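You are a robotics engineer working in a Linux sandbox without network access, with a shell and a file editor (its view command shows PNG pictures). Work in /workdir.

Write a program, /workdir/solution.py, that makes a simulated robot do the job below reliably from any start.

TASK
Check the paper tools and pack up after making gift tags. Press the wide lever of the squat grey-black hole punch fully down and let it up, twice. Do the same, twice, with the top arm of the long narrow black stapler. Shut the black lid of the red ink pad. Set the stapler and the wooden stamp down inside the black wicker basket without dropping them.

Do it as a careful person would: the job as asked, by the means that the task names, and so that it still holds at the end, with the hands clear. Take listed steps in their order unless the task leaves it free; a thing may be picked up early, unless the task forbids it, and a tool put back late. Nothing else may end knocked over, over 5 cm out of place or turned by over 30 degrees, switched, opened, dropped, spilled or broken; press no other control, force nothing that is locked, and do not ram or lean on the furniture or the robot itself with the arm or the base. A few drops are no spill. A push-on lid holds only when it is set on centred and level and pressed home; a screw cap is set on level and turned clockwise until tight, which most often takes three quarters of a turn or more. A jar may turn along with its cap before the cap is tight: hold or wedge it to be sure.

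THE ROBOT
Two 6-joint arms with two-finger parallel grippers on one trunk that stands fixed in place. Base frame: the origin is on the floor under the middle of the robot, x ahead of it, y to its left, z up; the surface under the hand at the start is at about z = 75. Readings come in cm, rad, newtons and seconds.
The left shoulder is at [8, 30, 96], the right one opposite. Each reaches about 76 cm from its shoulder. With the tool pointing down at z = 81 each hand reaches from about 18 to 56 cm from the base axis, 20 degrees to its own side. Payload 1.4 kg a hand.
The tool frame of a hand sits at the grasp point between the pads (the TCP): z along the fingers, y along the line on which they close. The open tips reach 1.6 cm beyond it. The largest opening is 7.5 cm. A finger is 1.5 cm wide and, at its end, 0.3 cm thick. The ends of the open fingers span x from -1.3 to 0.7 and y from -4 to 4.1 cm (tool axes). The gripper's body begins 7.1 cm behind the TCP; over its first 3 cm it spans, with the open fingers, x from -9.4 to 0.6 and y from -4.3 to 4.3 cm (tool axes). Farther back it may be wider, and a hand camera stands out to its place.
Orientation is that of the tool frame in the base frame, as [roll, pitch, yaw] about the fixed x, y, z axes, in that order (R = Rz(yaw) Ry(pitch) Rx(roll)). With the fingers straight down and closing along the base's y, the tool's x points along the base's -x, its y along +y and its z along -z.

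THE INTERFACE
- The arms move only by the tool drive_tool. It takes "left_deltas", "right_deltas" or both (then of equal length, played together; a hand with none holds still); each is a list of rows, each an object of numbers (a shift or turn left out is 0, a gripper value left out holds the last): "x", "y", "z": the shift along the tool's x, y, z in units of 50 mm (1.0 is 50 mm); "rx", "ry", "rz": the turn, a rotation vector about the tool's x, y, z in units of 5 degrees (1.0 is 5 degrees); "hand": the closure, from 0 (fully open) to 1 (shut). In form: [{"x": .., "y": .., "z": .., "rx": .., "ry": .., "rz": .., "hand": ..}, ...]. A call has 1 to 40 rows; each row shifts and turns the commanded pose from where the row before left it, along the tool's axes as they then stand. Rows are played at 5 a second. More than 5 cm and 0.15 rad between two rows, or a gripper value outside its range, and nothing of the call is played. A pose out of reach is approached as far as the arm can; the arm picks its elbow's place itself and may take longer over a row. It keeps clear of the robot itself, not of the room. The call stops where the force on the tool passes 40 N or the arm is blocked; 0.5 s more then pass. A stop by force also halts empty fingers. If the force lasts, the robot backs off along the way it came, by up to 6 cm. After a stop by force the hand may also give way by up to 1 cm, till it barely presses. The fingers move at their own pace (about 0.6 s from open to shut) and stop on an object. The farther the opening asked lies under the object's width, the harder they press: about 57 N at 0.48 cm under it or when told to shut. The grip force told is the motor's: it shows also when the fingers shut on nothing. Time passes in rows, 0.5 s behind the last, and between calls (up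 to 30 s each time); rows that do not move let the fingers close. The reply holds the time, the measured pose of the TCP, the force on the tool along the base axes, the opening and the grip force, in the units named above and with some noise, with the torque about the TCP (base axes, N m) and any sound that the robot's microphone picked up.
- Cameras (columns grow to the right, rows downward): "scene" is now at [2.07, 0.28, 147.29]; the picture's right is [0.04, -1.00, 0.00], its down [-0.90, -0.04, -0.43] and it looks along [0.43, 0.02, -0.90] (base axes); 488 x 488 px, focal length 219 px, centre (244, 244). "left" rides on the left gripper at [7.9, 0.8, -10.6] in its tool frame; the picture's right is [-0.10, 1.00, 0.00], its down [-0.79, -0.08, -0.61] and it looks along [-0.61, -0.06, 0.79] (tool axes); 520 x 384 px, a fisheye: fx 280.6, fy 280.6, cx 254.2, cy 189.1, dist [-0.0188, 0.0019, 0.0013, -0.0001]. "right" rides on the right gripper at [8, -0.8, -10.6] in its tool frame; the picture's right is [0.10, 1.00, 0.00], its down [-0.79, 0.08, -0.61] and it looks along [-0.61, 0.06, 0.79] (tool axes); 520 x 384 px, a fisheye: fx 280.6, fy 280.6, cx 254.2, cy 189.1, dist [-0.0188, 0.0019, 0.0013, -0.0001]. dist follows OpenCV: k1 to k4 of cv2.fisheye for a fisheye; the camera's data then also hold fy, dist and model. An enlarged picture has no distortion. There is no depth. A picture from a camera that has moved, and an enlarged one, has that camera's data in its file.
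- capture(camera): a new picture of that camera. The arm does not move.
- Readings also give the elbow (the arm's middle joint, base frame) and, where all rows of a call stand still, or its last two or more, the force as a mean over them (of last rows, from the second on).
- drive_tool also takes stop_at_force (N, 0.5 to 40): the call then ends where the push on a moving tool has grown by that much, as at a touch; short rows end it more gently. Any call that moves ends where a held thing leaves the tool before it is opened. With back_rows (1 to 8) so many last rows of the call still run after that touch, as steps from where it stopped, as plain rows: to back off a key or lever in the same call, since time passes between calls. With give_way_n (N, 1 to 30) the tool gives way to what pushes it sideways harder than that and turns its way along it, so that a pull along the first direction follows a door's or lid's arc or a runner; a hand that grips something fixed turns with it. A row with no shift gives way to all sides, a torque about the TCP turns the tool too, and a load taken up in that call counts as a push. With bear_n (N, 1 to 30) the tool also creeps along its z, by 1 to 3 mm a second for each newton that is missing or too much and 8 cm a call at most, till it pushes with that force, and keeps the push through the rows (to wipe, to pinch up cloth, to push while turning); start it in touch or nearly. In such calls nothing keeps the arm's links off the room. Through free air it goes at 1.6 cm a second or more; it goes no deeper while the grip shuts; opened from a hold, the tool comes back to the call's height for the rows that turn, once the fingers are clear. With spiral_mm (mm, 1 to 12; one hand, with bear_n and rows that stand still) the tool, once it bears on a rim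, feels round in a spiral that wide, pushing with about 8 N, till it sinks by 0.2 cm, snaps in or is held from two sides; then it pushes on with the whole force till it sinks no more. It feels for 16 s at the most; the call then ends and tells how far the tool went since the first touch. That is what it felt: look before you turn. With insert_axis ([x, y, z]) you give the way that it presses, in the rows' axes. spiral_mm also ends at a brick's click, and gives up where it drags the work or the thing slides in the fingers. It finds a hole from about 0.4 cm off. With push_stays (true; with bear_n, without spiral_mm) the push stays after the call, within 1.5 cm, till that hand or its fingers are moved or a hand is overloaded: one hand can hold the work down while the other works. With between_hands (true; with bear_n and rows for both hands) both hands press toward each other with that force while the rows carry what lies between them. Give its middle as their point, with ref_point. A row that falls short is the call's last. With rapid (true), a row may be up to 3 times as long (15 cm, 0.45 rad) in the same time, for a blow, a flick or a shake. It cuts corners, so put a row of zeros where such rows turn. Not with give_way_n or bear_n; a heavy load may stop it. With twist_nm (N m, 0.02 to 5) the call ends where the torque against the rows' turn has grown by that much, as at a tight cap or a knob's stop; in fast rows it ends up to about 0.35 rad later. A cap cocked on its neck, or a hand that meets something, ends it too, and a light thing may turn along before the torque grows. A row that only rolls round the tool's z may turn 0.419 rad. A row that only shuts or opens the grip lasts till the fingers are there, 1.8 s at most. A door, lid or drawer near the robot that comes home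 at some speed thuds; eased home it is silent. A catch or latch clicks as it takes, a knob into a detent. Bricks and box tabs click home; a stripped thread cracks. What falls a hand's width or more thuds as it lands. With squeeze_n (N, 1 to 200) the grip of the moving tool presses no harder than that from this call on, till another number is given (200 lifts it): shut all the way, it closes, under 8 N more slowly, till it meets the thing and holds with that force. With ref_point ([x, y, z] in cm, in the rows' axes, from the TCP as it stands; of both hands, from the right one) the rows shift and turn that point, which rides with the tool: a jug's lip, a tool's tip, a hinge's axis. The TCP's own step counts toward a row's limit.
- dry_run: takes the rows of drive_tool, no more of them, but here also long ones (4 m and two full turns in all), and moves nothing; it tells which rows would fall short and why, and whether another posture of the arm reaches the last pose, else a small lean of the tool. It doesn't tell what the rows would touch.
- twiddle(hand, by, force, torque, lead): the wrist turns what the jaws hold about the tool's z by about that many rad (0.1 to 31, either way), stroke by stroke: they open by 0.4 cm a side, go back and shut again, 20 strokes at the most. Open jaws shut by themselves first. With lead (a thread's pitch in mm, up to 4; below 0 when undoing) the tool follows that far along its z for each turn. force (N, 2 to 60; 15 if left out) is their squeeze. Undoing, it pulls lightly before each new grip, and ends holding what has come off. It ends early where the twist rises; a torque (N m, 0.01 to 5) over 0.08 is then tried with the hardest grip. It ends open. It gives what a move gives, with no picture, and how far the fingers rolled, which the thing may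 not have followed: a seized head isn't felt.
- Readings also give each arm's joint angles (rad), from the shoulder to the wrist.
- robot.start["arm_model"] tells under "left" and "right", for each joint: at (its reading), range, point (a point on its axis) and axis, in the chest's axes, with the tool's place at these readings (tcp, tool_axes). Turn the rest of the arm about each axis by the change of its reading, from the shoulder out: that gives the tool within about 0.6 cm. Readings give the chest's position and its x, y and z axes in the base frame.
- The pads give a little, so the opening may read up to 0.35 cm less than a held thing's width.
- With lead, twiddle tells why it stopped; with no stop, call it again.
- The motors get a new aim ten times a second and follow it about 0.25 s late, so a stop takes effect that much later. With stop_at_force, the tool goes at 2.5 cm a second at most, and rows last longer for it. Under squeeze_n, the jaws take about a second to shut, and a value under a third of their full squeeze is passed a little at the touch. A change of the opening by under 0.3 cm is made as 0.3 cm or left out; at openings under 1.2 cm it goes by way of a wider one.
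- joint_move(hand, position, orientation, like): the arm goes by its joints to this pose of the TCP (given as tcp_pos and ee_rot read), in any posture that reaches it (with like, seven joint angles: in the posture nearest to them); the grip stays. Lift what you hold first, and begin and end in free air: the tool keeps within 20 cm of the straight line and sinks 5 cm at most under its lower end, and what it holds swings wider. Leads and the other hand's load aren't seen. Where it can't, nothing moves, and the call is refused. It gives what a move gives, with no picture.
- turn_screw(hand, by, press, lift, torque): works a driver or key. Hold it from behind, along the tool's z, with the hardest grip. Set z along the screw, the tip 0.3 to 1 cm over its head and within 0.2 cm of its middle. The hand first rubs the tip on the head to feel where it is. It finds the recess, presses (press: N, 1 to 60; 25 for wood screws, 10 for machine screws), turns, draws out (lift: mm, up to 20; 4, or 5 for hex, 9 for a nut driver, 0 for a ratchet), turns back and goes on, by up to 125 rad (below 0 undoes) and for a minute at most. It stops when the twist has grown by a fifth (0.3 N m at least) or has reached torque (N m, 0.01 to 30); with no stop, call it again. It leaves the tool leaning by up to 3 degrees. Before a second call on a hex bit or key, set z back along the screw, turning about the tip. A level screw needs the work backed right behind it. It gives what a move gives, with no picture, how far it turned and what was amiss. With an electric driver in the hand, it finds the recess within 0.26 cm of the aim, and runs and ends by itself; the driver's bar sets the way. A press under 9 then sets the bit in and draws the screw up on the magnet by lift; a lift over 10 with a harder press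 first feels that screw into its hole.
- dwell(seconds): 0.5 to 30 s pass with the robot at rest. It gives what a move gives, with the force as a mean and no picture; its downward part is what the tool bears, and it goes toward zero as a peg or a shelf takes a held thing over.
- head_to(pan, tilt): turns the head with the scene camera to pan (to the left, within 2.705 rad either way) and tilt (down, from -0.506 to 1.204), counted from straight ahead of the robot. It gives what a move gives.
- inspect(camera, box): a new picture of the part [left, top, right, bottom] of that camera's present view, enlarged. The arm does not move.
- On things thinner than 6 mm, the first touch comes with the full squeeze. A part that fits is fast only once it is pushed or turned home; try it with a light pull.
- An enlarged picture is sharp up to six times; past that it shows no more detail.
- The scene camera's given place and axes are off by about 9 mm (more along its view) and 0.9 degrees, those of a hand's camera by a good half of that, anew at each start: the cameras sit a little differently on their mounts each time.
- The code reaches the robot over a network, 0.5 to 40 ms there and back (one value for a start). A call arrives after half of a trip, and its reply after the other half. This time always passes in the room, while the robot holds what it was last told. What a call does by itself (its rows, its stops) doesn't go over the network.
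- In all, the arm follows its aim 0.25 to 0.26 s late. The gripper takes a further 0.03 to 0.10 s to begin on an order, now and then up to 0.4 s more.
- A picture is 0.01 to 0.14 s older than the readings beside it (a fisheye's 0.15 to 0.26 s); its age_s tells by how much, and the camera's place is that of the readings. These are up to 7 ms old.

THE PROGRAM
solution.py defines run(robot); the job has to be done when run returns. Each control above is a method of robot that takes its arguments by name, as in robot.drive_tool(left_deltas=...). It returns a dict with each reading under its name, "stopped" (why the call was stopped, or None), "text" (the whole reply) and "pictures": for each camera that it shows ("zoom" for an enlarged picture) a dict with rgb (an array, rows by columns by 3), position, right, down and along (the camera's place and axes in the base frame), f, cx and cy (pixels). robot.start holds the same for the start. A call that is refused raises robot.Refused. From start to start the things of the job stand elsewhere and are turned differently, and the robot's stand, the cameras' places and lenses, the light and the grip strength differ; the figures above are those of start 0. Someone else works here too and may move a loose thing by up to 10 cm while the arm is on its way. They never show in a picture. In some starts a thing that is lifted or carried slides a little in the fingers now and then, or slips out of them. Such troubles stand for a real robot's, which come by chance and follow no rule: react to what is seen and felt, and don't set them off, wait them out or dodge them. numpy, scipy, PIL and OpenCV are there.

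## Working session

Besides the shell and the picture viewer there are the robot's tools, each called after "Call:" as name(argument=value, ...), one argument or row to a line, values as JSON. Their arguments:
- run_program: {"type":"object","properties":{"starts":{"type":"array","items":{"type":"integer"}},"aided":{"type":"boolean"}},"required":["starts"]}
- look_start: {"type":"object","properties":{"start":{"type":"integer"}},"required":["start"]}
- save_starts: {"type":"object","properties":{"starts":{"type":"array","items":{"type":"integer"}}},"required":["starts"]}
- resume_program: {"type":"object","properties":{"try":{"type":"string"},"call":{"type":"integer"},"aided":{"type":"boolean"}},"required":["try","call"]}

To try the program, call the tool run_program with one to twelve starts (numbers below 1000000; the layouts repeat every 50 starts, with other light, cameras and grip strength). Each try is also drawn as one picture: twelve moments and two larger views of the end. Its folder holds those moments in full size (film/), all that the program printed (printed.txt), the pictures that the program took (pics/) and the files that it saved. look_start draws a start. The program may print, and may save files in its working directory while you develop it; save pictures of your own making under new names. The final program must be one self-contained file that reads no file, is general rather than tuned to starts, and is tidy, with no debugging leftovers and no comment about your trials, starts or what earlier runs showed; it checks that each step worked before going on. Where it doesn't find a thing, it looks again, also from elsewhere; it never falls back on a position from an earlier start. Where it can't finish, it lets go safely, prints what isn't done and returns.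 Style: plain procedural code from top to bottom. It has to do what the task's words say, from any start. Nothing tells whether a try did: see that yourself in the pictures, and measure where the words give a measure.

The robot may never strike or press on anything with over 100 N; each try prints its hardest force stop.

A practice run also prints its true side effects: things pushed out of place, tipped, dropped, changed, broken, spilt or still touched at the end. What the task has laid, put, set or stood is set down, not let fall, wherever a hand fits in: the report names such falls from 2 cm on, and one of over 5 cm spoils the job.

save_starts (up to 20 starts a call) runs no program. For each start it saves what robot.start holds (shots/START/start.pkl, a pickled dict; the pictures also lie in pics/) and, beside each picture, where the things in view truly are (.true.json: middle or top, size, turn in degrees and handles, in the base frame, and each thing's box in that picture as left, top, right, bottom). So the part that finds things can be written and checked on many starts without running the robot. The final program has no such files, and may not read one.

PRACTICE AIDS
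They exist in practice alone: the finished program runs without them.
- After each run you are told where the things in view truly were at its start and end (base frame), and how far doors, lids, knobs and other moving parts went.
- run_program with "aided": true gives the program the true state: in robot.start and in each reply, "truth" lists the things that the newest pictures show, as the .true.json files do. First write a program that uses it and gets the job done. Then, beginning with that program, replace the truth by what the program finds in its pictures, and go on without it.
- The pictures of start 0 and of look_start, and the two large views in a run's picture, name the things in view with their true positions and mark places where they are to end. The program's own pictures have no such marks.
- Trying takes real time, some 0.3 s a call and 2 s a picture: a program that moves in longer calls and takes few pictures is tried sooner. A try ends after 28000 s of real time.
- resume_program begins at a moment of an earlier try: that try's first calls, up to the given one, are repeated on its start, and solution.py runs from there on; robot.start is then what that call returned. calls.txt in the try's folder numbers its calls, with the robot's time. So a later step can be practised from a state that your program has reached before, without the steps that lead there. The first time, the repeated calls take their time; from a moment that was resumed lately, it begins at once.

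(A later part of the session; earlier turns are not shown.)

```bash
cd /workdir; sed -n 1,420p solution.py
```

```text
"""Try the hole punch and the stapler, shut the ink pad, and pack the stapler and the stamp.

Things are found by fitting the outlines of simple solid models to the pictures: first
from the head, then from the working hand just before it touches them. Hand poses are
chosen among many candidates by reach and by clearance. Lengths are in cm.
"""
import cv2
import numpy as np
from scipy.ndimage import distance_transform_edt, map_coordinates
from scipy.spatial.transform import Rotation

PUNCH, STAPLER, PAD, STAMP, BASKET = "hole punch", "stapler", "ink pad", "stamp", "basket"
HANDS = ("left", "right")
TABLE = 75.0
UP = np.array([0.0, 0.0, 1.0])

# The arms. Joints are taken as: slew, shoulder, elbow, wrist pitch, wrist yaw, roll.
SLEW_AXIS = {"left": np.array([6.0, 30.0, 96.0]), "right": np.array([6.0, -30.0, 96.0])}
SHOULDER_OUT, UPPER_ARM, FOREARM, WRIST, ELBOW_ZERO = 2.0, 26.4, 25.22, 7.4, 0.2401
WRIST_TO_TCP = np.array([4.41, 0.0, 16.62])
JOINT_LOW = np.array([-2.5, -1.53, ELBOW_ZERO, -1.53, -1.53, -2.05])
JOINT_HIGH = np.array([2.5, 2.05, 3.05, 1.53, 1.53, 2.05])
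JOINT_STIFFNESS = np.array([80.0, 80.0, 80.0, 11.0, 10.0, 10.0])  # N m / rad
FINGERTIP = np.array([0.0, 0.0, 1.6])
CAMERA = np.array([8.0, 0.0, -10.6])
WIDE_OPEN = 7.5
NO_LOAD = np.zeros((0, 4))
STILL = {"z": 0.0}


# ---------------------------------------------------------------- geometry

def turn(vector):
    """Rotation matrices from rotation vectors."""
    vector = np.asarray(vector, float)
    return Rotation.from_rotvec(vector.reshape(-1, 3)).as_matrix().reshape(vector.shape + (3,))


def about(axis, angle):
    """Rotation matrices about the x, y or z axis (0, 1, 2)."""
    return turn(np.multiply.outer(angle, np.eye(3)[axis]))


def turn_between(first, second):
    """The rotation vector, in the axes of first, that leads to second."""
    return Rotation.from_matrix(first.T @ second).as_rotvec()


def unit(vector):
    return vector / np.linalg.norm(vector, axis=-1, keepdims=True)


def ramp(value, zero_at, one_at):
    """A soft threshold that runs from 0 to 1 between two values."""
    return np.clip((value - zero_at) / (one_at - zero_at), 0, 1)


def grid(*axes):
    """All combinations of the given values, one to a row."""
    return np.stack(np.meshgrid(*axes, indexing="ij"), -1).reshape(-1, len(axes)).astype(float)


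def attitude(heading, pitch, lean):
    """Tool orientation: fingers pitched from straight down toward the heading, then leant sideways."""
    return about(2, heading) @ about(0, lean) @ about(1, np.pi - np.asarray(pitch))


def bearing(hand, point):
    """The direction in which the arm sees a point."""
    offset = np.asarray(point)[..., :2] - SLEW_AXIS[hand][:2]
    return np.arctan2(offset[..., 1], offset[..., 0])


def joints_for(hand, pos, rot):
    """Joint angles for tool poses; poses out of reach get a nearly straight elbow."""
    wrist = pos - rot @ WRIST_TO_TCP
    slew = bearing(hand, wrist)
    local = about(2, -slew) @ rot
    yaw = np.arcsin(np.clip(local[..., 1, 2], -1, 1))
    slope = np.arctan2(local[..., 0, 2], local[..., 2, 2]) % (2 * np.pi)
    roll = np.arctan2(local[..., 1, 0], local[..., 1, 1])
    offset = wrist - SLEW_AXIS[hand]
    out = np.hypot(offset[..., 0], offset[..., 1]) - SHOULDER_OUT - WRIST * np.sin(slope)
    up = offset[..., 2] - WRIST * np.cos(slope)
    cosine = (out ** 2 + up ** 2 - UPPER_ARM ** 2 - FOREARM ** 2) / (2 * UPPER_ARM * FOREARM)
    bend = np.arccos(np.clip(cosine, -1, np.cos(0.1)))
    shoulder = np.arctan2(out, up) - np.arctan2(FOREARM * np.sin(bend), UPPER_ARM + FOREARM * np.cos(bend))
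    elbow = bend + ELBOW_ZERO
    return np.stack([slew, shoulder, elbow, slope - shoulder - elbow, yaw, roll], -1)


def links_for(hand, joints):
    """The elbow, the wrist's pitch axis, the wrist's centre and the wrist's axes."""
    slew, shoulder, elbow, pitch = np.moveaxis(joints[..., :4], -1, 0)
    plane = about(2, slew)
    at_elbow = SLEW_AXIS[hand] + SHOULDER_OUT * plane[..., 0] + UPPER_ARM * (plane @ about(1, shoulder))[..., 2]
    at_pitch = at_elbow + FOREARM * (plane @ about(1, shoulder + elbow - ELBOW_ZERO))[..., 2]
    axes = plane @ about(1, shoulder + elbow + pitch)
    return at_elbow, at_pitch, at_pitch + WRIST * axes[..., 2], axes


def pose_for(hand, joints):
    """Tool poses for joint angles."""
    _, _, wrist, axes = links_for(hand, joints)
    rot = axes @ about(0, -joints[..., 4]) @ about(2, joints[..., 5])
    return wrist + rot @ WRIST_TO_TCP, rot


def joint_room(joints):
    """The least angle that any joint has left to its end; a stretched elbow counts as an end."""
    room = np.minimum(joints - JOINT_LOW, JOINT_HIGH - joints)
    room[..., 2] = np.minimum((joints[..., 2] - ELBOW_ZERO - 0.08) / 2.5, room[..., 2])
    return room.min(-1)


def within_reach(hand, pos, rot):
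    """The nearest poses that the joints allow; the place goes before the orientation."""
    for _ in range(3):
        reached, rot = pose_for(hand, np.clip(joints_for(hand, pos, rot), JOINT_LOW, JOINT_HIGH))
    return reached, rot


def hand_points(width):
    """Balls (x, y, z, radius; tool axes) that fill a gripper opened to this width."""
    balls = []
    finger = [(1.4, 0.4, -0.4, 0.3), (0.0, 0.5, -1.8, 0.6), (-1.5, 0.5, -3.3, 1.1),
              (-3.0, 0.5, -5.2, 1.9), (-4.6, 0.5, -8.8, 2.8), (-6.8, 0.5, -9.0, 2.8)]
    for z, near, far, thick in finger:
        for x in np.linspace(near, far, int((near - far) / 2.5) + 2):
            outer = thick * (1 - 0.4 * (near - x) / (near - far))
            balls += [(x, side * (width / 2 + outer - 0.2), z, 0.2) for side in (1, -1)]
    balls += [(x, y, -8.3, 1.3) for x in (-0.4, -4.4, -8.4) for y in (-3.3, 0, 3.3)]
    balls += [(-4.4, 0, -11.5, 3.2), (-4.4, 0, -15, 3.2), (-8.5, 0, -11, 1.8)]
    balls += [(x, 0, -11.9, 1.1) for x in (1, 3.5, 6)] + [(8.7, y, -11.5, 1.7) for y in (-0.7, 0.7)]
    return np.array(balls)


def arm_points(hand, pos, rot, balls):
    """Centres and radii of the given tool balls and of the arm's links, for many poses."""
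    elbow, pitch, wrist, axes = links_for(hand, joints_for(hand, pos, rot))
    links = [elbow + (pitch - elbow) * share for share in np.linspace(0, 1, 7)]
    links += [wrist, wrist - 5.5 * axes[..., 0], (wrist + pitch) / 2]
    centres = np.concatenate([pos[:, None] + balls[:, :3] @ rot.transpose(0, 2, 1), np.stack(links, 1)], 1)
    return centres, np.r_[balls[:, 3], 5.0, [3.6] * 5, 4.2, 4.0, 4.0, 4.0]


# ---------------------------------------------------------------- moving

def pose_of(job, hand):
    """The tool's pose as last read."""
    reading = job["reading"]
    return np.array(reading[hand + "_tcp_pos"]), Rotation.from_euler("xyz", reading[hand + "_ee_rot"]).as_matrix()


def lag_of(job, hand):
    """How far the command lies beyond the tool."""
    return job["aim"][hand][0] - pose_of(job, hand)[0]


def opening_of(job, hand):
    return job["reading"][hand + "_gripper_width"]


def told(job, words):
    """Whether the robot's last reply holds these words."""
    return words in job["reading"]["text"]


def drive(job, hand, rows):
    """Play rows on one arm. False if the robot refused them or ended them early."""
    for first in range(0, len(rows), 40):
        try:
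            job["reading"] = job["robot"].drive_tool(**{hand + "_deltas": rows[first:first + 40]})
            ended = job["reading"]["stopped"] or told(job, "out of reach")
        except job["robot"].Refused:
            ended = True
        if ended:
            job["aim"][hand] = pose_of(job, hand)
            job["were_stopped"].add(hand)
            return False
    return True


def in_steps(poses, pace):
    """The poses with as many in between as keep each step under pace cm and 0.1 rad."""
    steps = poses[:1]
    for (pos, rot), (next_pos, next_rot) in zip(poses, poses[1:]):
        spin = turn_between(rot, next_rot)
        count = int(max(np.linalg.norm(next_pos - pos) / pace, np.linalg.norm(spin) / 0.1)) + 1
        steps += [(pos + (next_pos - pos) * k / count, rot @ turn(spin * k / count)) for k in range(1, count + 1)]
    return steps


def follow(job, hand, poses, pace=2.5):
    """Lead the commanded pose through the given poses, as far as they are in reach, pace cm to a row."""
    places, rots = zip(*in_steps([job["aim"][hand], *poses], pace)[1:])
    path = in_steps([job["aim"][hand], *zip(*within_reach(hand, np.array(places), np.array(rots)))], 4.0)
    rows = []
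    for (pos, rot), (next_pos, next_rot) in zip(path, path[1:]):
        values = np.r_[(next_pos - pos) @ rot, np.degrees(turn_between(rot, next_rot))] / 5
        rows.append(dict(zip(("x", "y", "z", "rx", "ry", "rz"), values.tolist())))
    job["aim"][hand] = path[-1]
    return drive(job, hand, rows + [STILL])


def settle(job, hand, pos, tolerance=0.2):
    """Make up for sag and friction until the tool reads as being at pos. A stretched arm follows
    unevenly, so a wide miss gets further tries, unless the tool is held back by something."""
    for allowed in [tolerance] * 3 + [0.9] * 3:
        miss = pos - pose_of(job, hand)[0]
        if np.linalg.norm(miss) < allowed or allowed > tolerance and np.linalg.norm(lag_of(job, hand)) > 4:
            break
        aim_pos, aim_rot = job["aim"][hand]
        follow(job, hand, [(aim_pos + 0.7 * np.clip(miss, -1, 1), aim_rot)], pace=0.4)


def set_opening(job, hand, width):
    drive(job, hand, [{"hand": float(np.clip(1 - width / WIDE_OPEN, 0, 1))}, STILL])


def pushing_aim(hand, pos, rot, force):
    """The command under which the springy arm, held at this pose, pushes down with this force."""
    joints = joints_for(hand, pos, rot)
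    nudged_pos, nudged_rot = pose_for(hand, joints + 1e-4 * np.vstack([np.zeros(6), np.eye(6)]))
    height = (nudged_pos + nudged_rot @ FINGERTIP)[:, 2] / 100
    torque = -force * (height[1:] - height[0]) / 1e-4
    return pose_for(hand, joints + torque / JOINT_STIFFNESS)


def tip_height(job, hand):
    pos, rot = pose_of(job, hand)
    return (pos + rot @ FINGERTIP)[2]


# ---------------------------------------------------------------- the things' shapes
# A shape is a list of convex parts, each given by its corners. The origin is under the
# middle of the foot. x points to the punch's grip, the stapler's hinge, the pad's hinge.

LID_HINGE, LID_LENGTH, LID_THICK = np.array([3.6, 0.0, 1.0]), 6.95, 0.8
BASKET_FOOT, BASKET_RIM, BASKET_HEIGHT, BASKET_FLOOR = np.array([16.3, 11.2]), np.array([18.4, 13.4]), 14.2, 0.6


def slab(x_from, x_to, half_width, radius, *heights):
    """A rectangle with round corners at each of the heights."""
    return np.array([[x + way * radius * np.cos(a), side * (half_width - radius + radius * np.sin(a)), z]
                     for x, way in ((x_to - radius, 1), (x_from + radius, -1)) for side in (1, -1)
                     for a in np.radians([0, 30, 60, 90]) for z in heights])


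def rings(*radius_and_height):
    """Level circles round the z axis."""
    return np.array([[r * np.cos(a), r * np.sin(a), z] for r, z in radius_and_height
                     for a in np.radians(np.arange(0, 360, 20))])


def stapler_shape():
    arm = [[x, side * share * half, low + (top - low) * level]
           for x, half, low, top in [(-6.8, 0.8, 4.2, 5.3), (-6.2, 1.48, 4.4, 5.75), (-4.5, 1.67, 4.3, 5.9),
                                     (0, 1.77, 3.85, 5.6), (4, 1.66, 3.45, 4.85), (6.7, 1.56, 2.95, 4.15),
                                     (7.2, 1.0, 2.8, 3.7)]
           for side in (1, -1) for share, level in ((1, 0), (1, 0.55), (0.75, 0.9), (0.35, 1))]
    foot = np.vstack([slab(-7.5, 7.5, 1.9, 1.2, 0.15, 0.45), slab(-7.3, 7.3, 1.7, 1.2, 0.7)])
    return [foot, slab(3.8, 6.6, 1.3, 0.2, 0.5, 3.2), np.array(arm)]


def punch_shape():
    cuts = [[[x + bulge * (1 - share ** 2), side * share * 5.3, top - drop] for side in (1, -1)
             for share, drop in ((1, 0.9), (1, 0.35), (0.8, 0.05), (0.45, 0), (0.15, 0))]
            for x, top, bulge in [(-2.95, 4.3, 0), (-0.7, 5.8, 0), (2.15, 6.9, 0), (4.3, 7.3, 0.3)]]
    foot = np.vstack([slab(-5.25, 5.25, 5.75, 1.05, 0.15, 1.05), slab(-5, 5, 5.5, 1.05, 1.4)])
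    return [foot, slab(-4.5, -0.5, 5.0, 0.4, 1, 3.6)] + [np.array(a + b) for a, b in zip(cuts, cuts[1:])]


def pad_shape(lid_angle):
    tray = np.vstack([slab(-3.55, 3.55, 5.5, 0.4, 0.05, 1.0), slab(-3.1, 3.1, 5.05, 0.1, 1.35)])
    lid = slab(-LID_LENGTH, 0.05, 5.45, 0.4, 0, LID_THICK)
    return [tray, lid @ about(1, lid_angle).T + LID_HINGE]


def stamp_shape():
    knob = rings((0.62, 4.0), (1.42, 5.7), (1.41, 6.3), (1.32, 6.6), (1.08, 6.87), (0.7, 7.08), (0.25, 7.2))
    return [slab(-2.6, 2.6, 1.6, 0.15, 0.2, 1.6), rings((0.62, 1.6), (0.62, 4.2)), knob]


def basket_shape():
    return [np.vstack([slab(-16.4, 16.4, 11.35, 2.1, 0.2), slab(-18.4, 18.4, 13.4, 2.35, 13.0, 13.8),
                       slab(-17.9, 17.9, 12.9, 2.35, BASKET_HEIGHT)])]


def finger_shape(width):
    """Both fingers as the hand's camera sees them, in tool axes."""
    sections = [(1.56, 0.4, -0.5, 0.16, 0.27), (0.99, 0.58, -0.46, -0.03, 0.29), (-1.44, 0.68, -2.27, -0.03, 0.63),
                (-4.47, 0.64, -5.79, 0.31, 1.92), (-6.01, 0.72, -9.0, 0.3, 2.43)]
    parts = []
    for side in (1, -1):
        cuts = [[[x, side * (width / 2 + y), z]
                 for x, y in ((near, inner), (near, outer), (far, inner), (far, inner + 0.15))]
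                for z, near, far, inner, outer in sections]
        parts += [np.array(a + b) for a, b in zip(cuts, cuts[1:])]
    return parts


SHAPES = {BASKET: basket_shape(), PAD: pad_shape(np.radians(100)), PUNCH: punch_shape(),
          STAPLER: stapler_shape(), STAMP: stamp_shape()}
COLOURS = {BASKET: ["weave"], STAMP: ["wood", "pale"], **dict.fromkeys((PAD, PUNCH, STAPLER), ["solid", "dark"])}
COLOURS_IN_BASKET = {STAMP: ["wood", "grey"], STAPLER: ["grey"]}

# Ways to rest on the table: the rotation and the origin's height. The first is upright.
UPRIGHT = (np.eye(3), 0.0)
RESTS = {STAPLER: [UPRIGHT, (about(0, np.pi / 2), 1.9), (about(0, -np.pi / 2), 1.9)],
         STAMP: [UPRIGHT, (about(0, np.radians(92)), 1.65), (about(1, np.radians(104)), 2.9)]}


def new_thing(name, x, y, yaw, rest=UPRIGHT):
    """A thing on the table. Its slack tells how loosely the model follows the real outline."""
    return {"name": name, "shape": SHAPES[name], "colours": COLOURS[name], "slack": 2.5 if name == BASKET else 1,
            "pos": np.array([x, y, TABLE + rest[1]]), "rot": about(2, yaw) @ rest[0], "rest": rest[1], "level": TABLE}


def with_lid(pad, angle):
    return dict(pad, shape=pad_shape(angle), lid=angle)


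def resting_at(thing, level):
    return dict(thing, pos=np.r_[thing["pos"][:2], level + thing["rest"]])


def parts_of(thing):
    return [part @ thing["rot"].T + thing["pos"] for part in thing["shape"]]


def expected_on(thing, level):
    """The thing as it is looked for on the table or on the basket's floor."""
    colours = COLOURS if level == TABLE else COLOURS_IN_BASKET
    return dict(resting_at(thing, level), level=level, colours=colours[thing["name"]])


def middle_of(thing):
    corners = np.vstack(thing["shape"])
    return thing["pos"] + thing["rot"] @ (corners.min(0) + corners.max(0)) / 2


def top_of(thing):
    corners = np.vstack(parts_of(thing))
    return corners[corners[:, 2] > corners[:, 2].max() - 1].mean(0)


def shifted(thing, x, y, yaw):
    """A copy of the thing, slid over the table and turned about its middle."""
    middle, spin = middle_of(thing), about(2, yaw)
    return dict(thing, pos=middle + spin @ (thing["pos"] - middle) + [x, y, 0], rot=spin @ thing["rot"])


def is_upright(thing):
    return thing["rot"][2, 2] > 0.9


# ---------------------------------------------------------------- pictures

def project(view, points):
    """Pixel places of points in the base frame."""
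    offset = points - view["position"]
    x, y, z = offset @ view["right"], offset @ view["down"], offset @ view["along"]
    if view.get("model") == "fisheye":
        aside = np.hypot(x, y) + 1e-9
        angle = np.arctan2(aside, z)
        scale = angle * np.polyval(np.r_[view["dist"][::-1], 1], angle ** 2) / aside
    else:
        scale = 1 / np.maximum(z, 1e-3)
    return np.stack([view["cx"] + view["f"] * scale * x, view["cy"] + view.get("fy", view["f"]) * scale * y], -1)


def sample(image, pixels, outside=np.nan):
    return map_coordinates(image, [pixels[..., 1], pixels[..., 0]], order=1, cval=outside)


def pixels_per_cm(view, point):
    return view["f"] / np.linalg.norm(point - view["position"], axis=-1)


def corrected(view, error, pivot):
    """The view with its camera turned by error[3:] about the pivot and shifted by error[:3]."""
    spin = turn(error[3:])
    return dict(view, position=pivot + spin @ (view["position"] - pivot) + error[:3],
                right=spin @ view["right"], down=spin @ view["down"], along=spin @ view["along"])


def colour_maps(rgb):
    """How much each pixel is yellow cloth, wood, wood paler than orange, red ink, dark, wicker,
    or anything solid but wood."""
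    image = cv2.GaussianBlur(rgb.astype(np.float32), (0, 0), 0.7)
    red, green, blue = np.moveaxis(image, -1, 0)
    hue = np.degrees(np.arctan2(1.732 * (green - blue), 2 * red - green - blue))
    bright = image.max(2)
    chroma = bright - image.min(2)
    saturation = chroma / (bright + 8)
    # Overexposed wood turns as yellow as the cloth, but stays paler.
    glaring_wood = np.minimum.reduce([ramp(red, 225, 245), ramp(green - blue, 150, 120), ramp(hue, 54, 50)])
    plain_cloth = (hue > 40) & (hue < 70) & (saturation > 0.5) & (bright > 90) & (bright < 248)
    hue -= np.clip(np.median(hue[plain_cloth]), 46, 54) if plain_cloth.sum() > 500 else 49
    redder = np.maximum(ramp(hue, -6, -12), glaring_wood)
    yellow = np.minimum(red, green) - blue
    yellow_near = cv2.dilate(yellow, np.ones((5, 5), np.uint8))
    cloth = np.minimum.reduce([ramp(yellow / np.maximum(yellow_near, 1), 0.3, 0.7), ramp(saturation, 0.38, 0.5),
                               1 - redder, ramp(hue, 26, 18), ramp(yellow, 18, 38)])
    wood = np.minimum.reduce([redder, ramp(hue, -28, -23), ramp(chroma, 28, 45), ramp(saturation, 0.24, 0.32)])
    solid = np.clip(1 - cloth - wood, 0, 1) * ramp(np.minimum(red, green), 200, 170)
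    light = bright / np.percentile(bright, 90)
    dark = np.maximum(ramp(light, 0.7, 0.45) * (1 - cloth), ramp(light, 0.52, 0.34))
    return {"cloth": cloth, "wood": wood, "solid": solid, "dark": dark,
            "pale": wood * ramp((red - green) / (red + 8), 0.48, 0.4),
            "red": ramp(hue, -36, -41) * ramp(hue, -75, -65) * ramp(chroma, 40, 60),
            "weave": cv2.morphologyEx(np.minimum(solid + wood, 1), cv2.MORPH_CLOSE, np.ones((7, 7), np.uint8))}


def with_grey(view, basket):
    """The view with one more map: the stapler differs from the basket's purplish floor only by its grey tint."""
    red, green, blue = np.moveaxis(cv2.GaussianBlur(view["rgb"].astype(np.float32), (0, 0), 1.0), -1, 0)
    tint = (green - (red + blue) / 2) / (green + 10)
    floor = grid(np.arange(-14, 15), np.arange(-9, 10), [BASKET_FLOOR]) @ basket["rot"].T + basket["pos"]
```

```bash
cd /workdir; sed -n 420,880p solution.py
```

```text
    floor = grid(np.arange(-14, 15), np.arange(-9, 10), [BASKET_FLOOR]) @ basket["rot"].T + basket["pos"]
    floor_tints = sample(np.where(view["hidden"], np.nan, tint), project(view, floor))
    tint -= np.nanmedian(np.r_[floor_tints, 0])
    return dict(view, grey=ramp(tint, 0.012, 0.036) * ramp(tint, 0.15, 0.1))


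def silhouette(view, parts, margin):
    """A mask of what convex parts cover in the picture, grown by the margin in cm."""
    mask = np.zeros(view["rgb"].shape[:2], np.uint8)
    for part in parts:
        if ((part - view["position"]) @ view["along"]).min() > 1:
            hull = cv2.convexHull(np.clip(project(view, part), -3000, 3000).round().astype(np.int32))
            cv2.fillConvexPoly(mask, hull, 1)
            cv2.polylines(mask, [hull], True, 1, int(2 * margin * pixels_per_cm(view, part.mean(0))) + 1)
    return mask > 0


def own_hand_mask(view, pos, rot, width):
    """Where a hand's camera sees its own gripper, or nothing at all."""
    body = [grid([x, x - 3.3], [y, y + 3.7], [-6, -9]) for x in (0.6, -2.7, -6) for y in (-7.4, -3.7, 0, 3.7)]
    heels = [grid([0.7, -6], [side * (width / 2 + 0.4), side * (width / 2 + 2.9)], [-4.6, -6]) for side in (1, -1)]
    mask = silhouette(view, [part @ rot.T + pos for part in finger_shape(width) + body + heels], 0.3)
    rows, columns = np.indices(mask.shape)
    return mask | (np.hypot(columns - view["cx"], rows - view["cy"]) > 0.97 * view["f"])


def robot_mask(job, view):
    """Where the arms stand in a picture from the head."""
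    mask = np.zeros(view["rgb"].shape[:2], np.uint8)
    for hand in HANDS:
        pos, rot = pose_of(job, hand)
        balls = np.vstack([hand_points(opening_of(job, hand)), job["load"][hand]])
        centres, radii = arm_points(hand, pos[None], rot[None], balls)
        upper_arm = np.linspace(SLEW_AXIS[hand], links_for(hand, joints_for(hand, pos, rot))[0], 8)
        for centre, radius in zip(np.vstack([centres[0], upper_arm]), np.r_[radii, [5.0] * 8]):
            depth = (centre - view["position"]) @ view["along"]
            if depth > 5:
                place = np.clip(project(view, centre), -5000, 5000).astype(int).tolist()
                cv2.circle(mask, place, int((radius + 1.8) * view["f"] / depth), 1, -1)
    return mask > 0


def head_view(job, points, margin):
    """An enlarged picture from the head that holds the points, with a margin in cm."""
    whole = job["head_picture"]
    places = project(whole, points)
    half = np.ptp(places, axis=0).max() / 2 + margin * pixels_per_cm(whole, points.mean(0))
    middle = (places.min(0) + places.max(0)) / 2
    size = np.array(whole["rgb"].shape[1::-1])
    box = np.r_[np.clip(middle - half, 0, size - 12), np.clip(middle + half, 12, size)].astype(int).tolist()
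    view = job["robot"].inspect(camera="scene", box=box)["pictures"]["zoom"]
    view = dict(view, position=view["position"] + job["head_error"])
    return dict(view, hidden=robot_mask(job, view), **colour_maps(view["rgb"]))


# ---------------------------------------------------------------- fitting shapes to pictures

def outline(thing, eye, count):
    """Points on the thing's outline as seen from the eye, with their outward directions."""
    parts = parts_of(thing)
    sight = middle_of(thing) - eye
    distance = np.linalg.norm(sight)
    across = unit(np.cross(sight, [0.01, 1, 0.02]))
    axes = np.array([across, np.cross(sight / distance, across), sight / distance ** 2])
    flat = [(part - eye) @ axes.T for part in parts]
    flat = [corners[:, :2] / np.maximum(corners[:, 2:], 0.05) for corners in flat]
    hulls = [cv2.convexHull(corners.astype(np.float32), returnPoints=False)[:, 0] for corners in flat]
    step = cv2.arcLength(cv2.convexHull(np.vstack(flat).astype(np.float32)), True) / count
    points, normals = [], []
    for index, (part, corners, hull) in enumerate(zip(parts, flat, hulls)):
        sides = corners[np.roll(hull, -1)] - corners[hull]
        marks = np.r_[0, np.cumsum(np.linalg.norm(sides, axis=1))]
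        along = np.arange(step / 2, marks[-1], step)
        side = np.searchsorted(marks, along, "right") - 1
        share = ((along - marks[side]) / np.diff(marks)[side])[:, None]
        normal = unit(sides[side][:, ::-1] * [1, -1])
        beside = corners[hull[side]] + share * sides[side] + 0.25 * normal
        free = np.ones(len(along), bool)
        for other in range(len(parts)):
            if other != index:
                rim = flat[other][hulls[other]]
                edge, offset = np.roll(rim, -1, 0) - rim, beside[:, None] - rim
                free &= (edge[:, 0] * offset[..., 1] - edge[:, 1] * offset[..., 0] < 0).any(1)
        points.append((part[hull[side]] * (1 - share) + part[np.roll(hull, -1)[side]] * share)[free])
        normals.append(normal[free] @ axes[:2])
    return np.vstack(points), np.vstack(normals)


def colour_of(view, thing):
    """The maps in which the thing stands out, with NaN wherever the view is blocked."""
    return [np.where(view["hidden"], np.nan, view[colour]).astype(np.float32) for colour in thing["colours"]]


def likeness(view, colour, thing, shifts, band, count=70):
    """For each shift of the thing, how well its colour ends at its outline (0 to 1), within band cm."""
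    points, normals = outline(thing, view["position"], count)
    inside, outside = (project(view, points + side * band * normals + shifts[:, None]) for side in (-1, 1))
    contrast = [sample(image, inside) * (1 - 0.7 * np.nan_to_num(sample(image, outside), nan=0.5)) for image in colour]
    return np.nan_to_num(np.max(contrast, 0), nan=0.4).mean(1)


def edge_gaps(view, colour, points, normals, reach):
    """Per outline point: pixels outward to the nearest edge, if one was found, if the place is in sight,
    and how the gap closes when the point shifts."""
    places = project(view, points)
    outward = unit(project(view, points + 0.05 * normals) - places)
    steps = np.arange(-reach - 3, reach + 3.01, 0.5)
    profiles = np.array([sample(image, places[:, None] + steps[:, None] * outward[:, None]) for image in colour])
    kernel = np.r_[np.linspace(0.3, 1, 6), 0, -np.linspace(1, 0.3, 6)] / 3.9
    fall = (np.lib.stride_tricks.sliding_window_view(profiles, 13, 2) @ kernel).max(0)
    steps = steps[6:-6]
    in_sight = ~np.isnan(fall[:, len(steps) // 2])
    fall = np.nan_to_num(fall)
    best = np.argmax(fall * (1 - 0.3 * np.abs(steps) / reach), 1)
    peak = np.clip(best, 1, len(steps) - 2)
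    before, at, after = (fall[np.arange(len(peak)), peak + k] for k in (-1, 0, 1))
    gaps = steps[peak] + 0.5 * np.clip((after - before) / (2 * np.maximum(2 * at - before - after, 1e-3)), -1, 1)
    slopes = np.stack([((project(view, points + 0.01 * axis) - places) * outward).sum(1) for axis in np.eye(3)], 1)
    return gaps, (at > 0.5) & (best == peak) & in_sight, in_sight, slopes / 0.01


def refine(view, thing, camera_doubt=(0,) * 6, thing_doubt=(3, 3, 0.3), error=(0,) * 6):
    """Fit the thing's place (x, y, yaw) and the camera's error (a shift, and a turn about the thing's top)
    to the edges in the view. The doubts tell how far each may be off.
    Gives the thing, the view put right, and the error."""
    doubt = np.maximum(np.r_[camera_doubt, thing_doubt], 1e-5)
    change, pivot, colour = np.r_[error, 0.0, 0.0, 0.0], top_of(thing), colour_of(view, thing)
    for reach_cm in (1.0, 1.0, 0.7, 0.7, 0.5, 0.5, 0.35, 0.35, 0.35):
        seen_from, trial = corrected(view, change[:6], pivot), shifted(thing, *change[6:])
        points, normals = outline(trial, seen_from["position"], 140)
        scale = thing["slack"] * pixels_per_cm(seen_from, middle_of(trial))
        reach = max(reach_cm * scale, 2.5)
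        gaps, found, _, slopes = edge_gaps(seen_from, colour, points, normals, reach)
        jacobian = np.c_[-slopes, -np.cross(points - pivot - change[:3], slopes),
                         slopes[:, :2], np.cross(points - middle_of(trial), slopes)[:, 2]]
        weights = found / (1 + (gaps / (0.4 * reach)) ** 2) ** 2 / (0.2 * scale) ** 2
        change += np.linalg.solve(np.diag(doubt ** -2) + jacobian.T @ (jacobian * weights[:, None]),
                                  jacobian.T @ (weights * gaps) - change / doubt ** 2)
    return shifted(thing, *change[6:]), corrected(view, change[:6], pivot), change[:6]


def agreement(view, thing, tolerance=0.25):
    """The share of the thing's outline in sight that lies on an edge, and the share that is in sight."""
    points, normals = outline(thing, view["position"], 140)
    allowed = max(tolerance * thing["slack"] * pixels_per_cm(view, middle_of(thing)), 1.2)
    gaps, found, in_sight, _ = edge_gaps(view, colour_of(view, thing), points, normals, 2 * allowed)
    return (found * np.exp(-(gaps / allowed) ** 2 / 2)).sum() / max(in_sight.sum(), 1), in_sight.mean()


def search_near(view, thing, distance, angle):
    """The best match for the thing within a distance and an angle of where it is thought to be."""
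    colour = colour_of(view, thing)
    steps = np.arange(-distance, distance + 0.01, 0.5)
    shifts = grid(steps, steps, [0])
    best = []
    for yaw in np.radians(np.arange(-angle, angle + 1, 5)):
        scores = likeness(view, colour, shifted(thing, 0, 0, yaw), shifts, 0.45)
        scores -= 0.03 * np.linalg.norm(shifts, axis=1) / distance + 0.05 * min(abs(yaw), 0.3)
        best.append((scores.max(), *shifts[scores.argmax(), :2], yaw))
    return shifted(thing, *max(best)[1:])


def search_table(job, view, thing):
    """The best matches for a thing anywhere on the table, in any direction, best first."""
    colour = colour_of(view, thing)
    big = thing["name"] == BASKET
    step, band = (1.6, 1.3) if big else (0.5, 0.4) if thing["name"] == STAMP else (0.8, 0.65)
    middle = middle_of(thing)
    spots = grid(np.arange(22, 86, step), np.arange(-56, 66, step), [middle[2]])
    spots = spots[table_room(job, spots) > -1]
    patch = int(pixels_per_cm(view, spots.mean(0)) * (8 if big else 1.5)) + 1
    key, least = (view["red"], 0.1) if thing.get("lid") else (np.nan_to_num(colour[0]), 0.45)
    spots = spots[sample(cv2.blur(key, (patch, patch)), project(view, spots), 0) > least]
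    tiles = np.unique(np.floor(spots / 20), axis=0, return_inverse=True)[1].ravel()
    matches = []
    for tile in np.unique(tiles):
        here = spots[tiles == tile]
        for yaw in np.radians(np.arange(0, 180, 6) if big else np.arange(0, 360, 10)):
            trial = shifted(thing, *(here.mean(0) - middle)[:2], yaw)
            scores = likeness(view, colour, trial, here - here.mean(0), band)
            matches.append((scores.max(), *(here[scores.argmax()] - middle)[:2], yaw))
    best = []
    for match in sorted(matches, reverse=True):
        if len(best) < 3 and all(np.hypot(match[1] - m[1], match[2] - m[2]) > 4 for m in best):
            best.append(match)
    return [(score, shifted(thing, x, y, yaw)) for score, x, y, yaw in best]


# ---------------------------------------------------------------- keeping track of the table

ROOM_ORIGIN, ROOM_SIZE = np.array([5.0, -75.0, TABLE]), (100, 151, 46)  # a grid of 1 cm cells


def table_room(job, points):
    """How far points lie inside the table's edge."""
    return map_coordinates(job["table"], np.moveaxis((points - ROOM_ORIGIN)[..., :2], -1, 0), order=1, mode="nearest")


def floor_cells():
    """The grid's lowest layer of cells, as points."""
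    return (grid(np.arange(ROOM_SIZE[0]), np.arange(ROOM_SIZE[1]), [0]) + ROOM_ORIGIN).reshape(*ROOM_SIZE[:2], 3)


def map_table(job):
    """Find the cloth-covered top in the head's whole picture."""
    view = job["head_picture"]
    cloth = sample(colour_maps(view["rgb"])["cloth"], project(view, floor_cells()), 0) > 0.7
    cloth = cv2.morphologyEx(cloth.astype(np.uint8), cv2.MORPH_OPEN, np.ones((3, 3), np.uint8))
    top = np.zeros(cloth.shape, np.uint8)
    if cloth.any():
        cv2.fillConvexPoly(top, cv2.convexHull(cv2.findNonZero(cloth)), 1)
    job["table"] = distance_transform_edt(top) - distance_transform_edt(1 - top)


def map_clutter(job, view):
    """Distances to whatever else stands on the table, taken to be as tall as it looks."""
    other = (view["solid"] + view["wood"] > 0.6) & ~view["hidden"]
    for thing in job["things"].values():
        other &= ~silhouette(view, parts_of(thing), 6.0 if thing["name"] == BASKET else 1.2)
    other = cv2.morphologyEx(other.astype(np.float32), cv2.MORPH_OPEN, np.ones((5, 5), np.uint8))
    other = cv2.dilate(other, np.ones((3, 3), np.uint8))
    cells = floor_cells()
    standing, height = job["table"] > 3, np.zeros(ROOM_SIZE[:2])
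    for level in range(9):
        standing &= sample(other, project(view, cells + level * UP), 0) > 0.5
        height += standing
    height[standing] = 40
    filled = np.arange(ROOM_SIZE[2]) < height[..., None]
    filled[-1, -1, 0] = True
    job["clutter"] = distance_transform_edt(~filled).astype(np.float32) - 0.5
    job["clutter_origin"] = ROOM_ORIGIN - job["head_error"]


def without(view, things):
    """The view with these things counted as blocking it."""
    hidden = view["hidden"].copy()
    for thing in things:
        hidden |= silhouette(view, parts_of(thing), 0.3)
    return dict(view, hidden=hidden)


def ink_shown(view, pad):
    """The share of the pad's cushion that shows red."""
    ink = grid(np.linspace(-2.4, 2.4, 7), np.linspace(-4, 4, 7), [1.35]) @ pad["rot"].T + pad["pos"]
    return sample(view["red"], project(view, ink), 0).mean()


def merit(view, thing, tolerance=0.25):
    """How well a thing fits a view from the head; a pad has to show as much ink as its lid leaves bare."""
    score, in_sight = agreement(view, thing, tolerance)
    if thing["name"] == PAD:
        score *= 1 - ramp(abs(ink_shown(view, thing) - ramp(thing["lid"], 0.15, 0.7)), 0.3, 1)
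    return score * ramp(in_sight, 0.2, 0.4)


def lid_fitted(view, pad):
    """The pad with the angle of its lid as it shows in the view."""
    trials = [with_lid(pad, angle) for angle in np.radians(np.r_[0, 4:150:6])]
    trials = [refine(view, trial)[0] for trial in sorted(trials, key=lambda trial: -merit(view, trial, 0.4))[:4]]
    return max(trials, key=lambda trial: merit(view, trial, 0.15))


def fit_from_head(view, thing, distance, angle):
    """The best fit within a distance and an angle of where the thing is thought to be."""
    guess = search_near(view, thing, distance, angle)
    fits = [refine(view, shifted(guess, x, y, 0))[0] for x, y in ((0, 0), (0.6, 0), (-0.6, 0), (0, 0.6), (0, -0.6))]
    return max(fits, key=lambda fit: agreement(view, fit, 0.15)[0])


def level_head(job, view, basket):
    """The basket's size in the picture tells how high the head's camera really is. Gives the view put right."""
    fit, levelled, error = refine(view, fit_from_head(view, basket, 3.0, 10), (0, 0, 1.5, 0, 0, 0))
    if merit(levelled, fit) < 0.7:
        return view
    job["head_error"] = error[:3]
    return levelled


def inspected(job, thing, known):
    """Fit a thing, both ways round, to an enlarged picture from the head. Gives the merit and the thing."""
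    view = without(head_view(job, np.vstack(parts_of(thing)), 5.0), known)
    if thing["name"] == BASKET and not job["head_error"].any():
        view = level_head(job, view, thing)
    fits = [fit_from_head(view, shifted(thing, 0, 0, yaw), 3.0, 10) for yaw in (0, np.pi)]
    if thing["name"] == PAD:
        fits = [lid_fitted(view, fit) for fit in fits]
    best = fits[int(merit(view, fits[1], 0.15) > merit(view, fits[0], 0.15) + 0.02)]
    return merit(view, best), best


def ways_to_lie(name, level=TABLE):
    """The thing in each state in which it may be found, the likeliest first."""
    if name == PAD:
        return [with_lid(new_thing(PAD, 0, 0, 0), angle) for angle in np.radians([100, 0])]
    return [expected_on(new_thing(name, 0, 0, 0, rest), level) for rest in RESTS.get(name, [UPRIGHT])]


def best_match(job, view, starts, judge, best=(0, None)):
    """Search the view for each of the starts until the judge finds a match good. Gives the merit and the thing."""
    for start in starts:
        for likely, match in search_table(job, view, start) if best[0] < 0.75 else ():
            if likely > 0.55 and best[0] < 0.75:
                score, thing = judge(match)
                best = max(best, (score - 0.1 * (not is_upright(thing)), thing), key=lambda fit: fit[0])
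    return best


def discover(job, view, name, before=None, least=0.58):
    """Find a thing where it was before, else anywhere on the table, upright or fallen over. None if it isn't seen."""
    known = on_table(job)
    score, thing = best_match(job, without(view, known), ways_to_lie(name), lambda match: inspected(job, match, known),
                              inspected(job, before, known) if before else (0, None))
    return thing if score > least else None


def find_in_basket(job, name):
    """The thing on the basket's floor, or None."""
    basket = job["things"][BASKET]
    mouth = slab(-17, 17, 12, 2, BASKET_HEIGHT) @ basket["rot"].T + basket["pos"]
    view = head_view(job, mouth, 1.0)
    view = with_grey(dict(view, hidden=view["hidden"] | ~silhouette(view, [mouth], 0)), basket)

    def judge(match):
        fit = refine(view, match)[0]
        return merit(view, fit, 0.35) * (basket_depth(basket, middle_of(fit)) > 2), fit

    score, thing = best_match(job, view, ways_to_lie(name, TABLE + BASKET_FLOOR), judge)
    return thing if score > 0.5 else None


def locate(job, names):
    """Bring the places of these things up to date, from the head; those not found are forgotten.
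    Gives the view of the table."""
    view = head_view(job, grid([26, 84], [-46, 60], [TABLE]), 0)
    things, doubtful = job["things"], {}
    for name in names:
        doubtful[name] = expected_on(things.pop(name), TABLE) if name in things else None
        if doubtful[name]:
            clear = without(view, on_table(job))
            thing = fit_from_head(clear, doubtful[name], 1.5, 5)
            if merit(clear, thing) > 0.75:
                things[name] = thing
                del doubtful[name]
    for name, before in doubtful.items():
        thing = discover(job, view, name, before)
        if thing:
            things[name] = thing
    for name, (pos, rot, length) in job["packed"].items() if BASKET in things else ():
        axes = things[BASKET]["rot"] @ about(2, np.pi * (things[BASKET]["rot"][:, 0] @ length < 0))
        things[name] = dict(things[name], pos=things[BASKET]["pos"] + axes @ pos, rot=axes @ rot)
    return view


def on_table(job):
    return [thing for name, thing in job["things"].items() if name not in job["packed"]]


def note_packed(job, thing):
    """Remember how a thing lies in the basket, so that it can be moved along with it."""
    basket = job["things"][BASKET]
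    job["things"][thing["name"]] = thing
    job["packed"][thing["name"]] = ((thing["pos"] - basket["pos"]) @ basket["rot"], basket["rot"].T @ thing["rot"],
                                    basket["rot"][:, 0])


def camera_mount(view, pos, rot, width):
    """How well the open fingers' outline fits, and how far it shows the camera to sit off its given place."""
    fingers = {"shape": finger_shape(width), "colours": ["dark"], "slack": 1, "pos": pos, "rot": rot}
    steps = np.arange(-1.8, 1.81, 0.3)
    shifts = grid(steps, steps[2:-2], steps) @ rot.T
    shift = shifts[likeness(view, [view["dark"]], fingers, shifts, 0.2).argmax()]
    view = dict(view, position=view["position"] - shift, hidden=np.zeros(view["dark"].shape, bool))
    _, view, error = refine(view, fingers, (0.6, 0.6, 0.6, 0, 0, 0), (0, 0, 0))
    return agreement(view, fingers, 0.1)[0], rot.T @ (error[:3] - shift)


def hand_view(job, hand):
    """A picture from a hand's camera, taken once the arm has come to rest."""
    drive(job, hand, [STILL])
    view = job["robot"].capture(camera=hand)["pictures"][hand]
    view = dict(view, **colour_maps(view["rgb"]))
    pos, rot = pose_of(job, hand)
    width = opening_of(job, hand)
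    if width > WIDE_OPEN - 0.3:
        job["mount"][hand] = max(job["mount"][hand], camera_mount(view, pos, rot, width), key=lambda fit: fit[0])
    view["position"] = view["position"] + rot @ job["mount"][hand][1]
    view["hidden"] = own_hand_mask(view, pos, rot, width)
    return with_grey(view, job["things"][BASKET]) if BASKET in job["things"] else view


def fit_from_hand(view, thing, tool_rot):
    """Fit a thing near its expected place to a hand's view. A hand held out sideways sags below its
    reading, so the thing may seem to float. Gives the merit and the thing as placed for the readings."""
    thing, sag = resting_at(thing, thing["level"]), 0.55 + 0.9 * (1 - tool_rot[2, 2] ** 2)
    fits = []
    for drop in sag * np.array([-0.5, 0.3, 1.1, 1.9]):
        guess = search_near(dict(view, position=view["position"] - drop * UP), thing, 4.5, 15)
        fit, seen_from, error = refine(view, guess, (0, 0, sag, 0.07, 0.07, 0), error=(0, 0, -drop, 0, 0, 0))
        score, in_sight = agreement(seen_from, fit)
        score = score * ramp(in_sight, 0.3, 0.5) - 0.015 * (error[2] / sag) ** 2
        fits.append((score, resting_at(fit, thing["level"] - error[2])))
    return max(fits, key=lambda fit: fit[0])


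def sight_from_hand(job, hand, thing):
    """The thing as the hand's camera finds it, facing or lying another way if that fits better, or None."""
    view, rot, name = hand_view(job, hand), pose_of(job, hand)[1], thing["name"]
    score, seen = fit_from_hand(view, thing, rot)
    others = [shifted(thing, 0, 0, np.pi)] if score < 0.8 and name in (PUNCH, STAPLER) else []
    has_fallen = thing["level"] > TABLE or not is_upright(thing)
    for way in ways_to_lie(name, thing["level"]) if has_fallen and score < 0.8 else ():
        others.append(search_near(view, shifted(way, *(middle_of(thing) - middle_of(way))[:2], 0), 5.0, 180))
    fits = [(score + 0.08, seen)] + [fit_from_hand(view, other, rot) for other in others]
    score, seen = max(fits, key=lambda fit: fit[0])
    return seen if score > 0.58 else None


def last_look(job, hand, thing):
    """From close by: how far the thing lies from where it was seen, or None if it is moved or hidden."""
    view, fits = hand_view(job, hand), []
    for distance in (1.0, 8.0):
        guess = search_near(view, thing, distance, 0)
        fit, seen_from, error = refine(view, guess, (0, 0, 0.4, 0.03, 0.03, 0), (1, 1, 0.05))
        score, in_sight = agreement(seen_from, fit, 0.3)
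        fits.append((score * ramp(in_sight, 0.1, 0.35), top_of(fit) - error[:3] - top_of(thing)))
    score, shift = max(fits, key=lambda fit: fit[0])
    if score > 0.45 and np.linalg.norm(shift) < 1.6:
        return shift * ramp(score, 0.5, 1.0)
    job["blind_poses"][hand].append(pose_of(job, hand))
    return None


def align_head(job, hand):
    """Shift the head's picture of the table to where this hand finds things: each arm errs in its own way."""
    shift = np.median(job["head_misses"][hand] or [job["head_error"]], axis=0) - job["head_error"]
    job["head_error"] = job["head_error"] + shift
    job["things"] = {name: dict(thing, pos=thing["pos"] + shift) for name, thing in job["things"].items()}


def learn_offset(job, hand, expected, seen):
    """A thing seen a little off its place, but not turned, shows the arm's error rather than a move.
    Looks from straight above tell it best."""
    miss = middle_of(seen) - middle_of(expected)
    unmoved = np.linalg.norm(miss) < 4.5 and abs(seen["rot"][:, 0] @ expected["rot"][:, 0]) > np.cos(0.17)
    if unmoved and (pose_of(job, hand)[1][2, 2] < -0.9 or not job["head_misses"][hand]):
        job["head_misses"][hand].append(job["head_error"] + miss * [1, 1, 0])
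        align_head(job, hand)


# ---------------------------------------------------------------- room to move

OUT_OF_QUESTION = 100.0  # poses that cost this much are out of reach or run into something
OWN_BODY = np.array([[[-40, -60, 0], [16.5, 60, 87]], [[-5, -38, 0], [13, 38, 100]]])  # the stand and the shoulders


def box_distance(points, low, high):
    """How far points lie outside a box; below 0 within it."""
    beyond = np.maximum(low - points, points - high)
    return np.linalg.norm(np.maximum(beyond, 0), axis=-1) + np.minimum(beyond.max(-1), 0)
```

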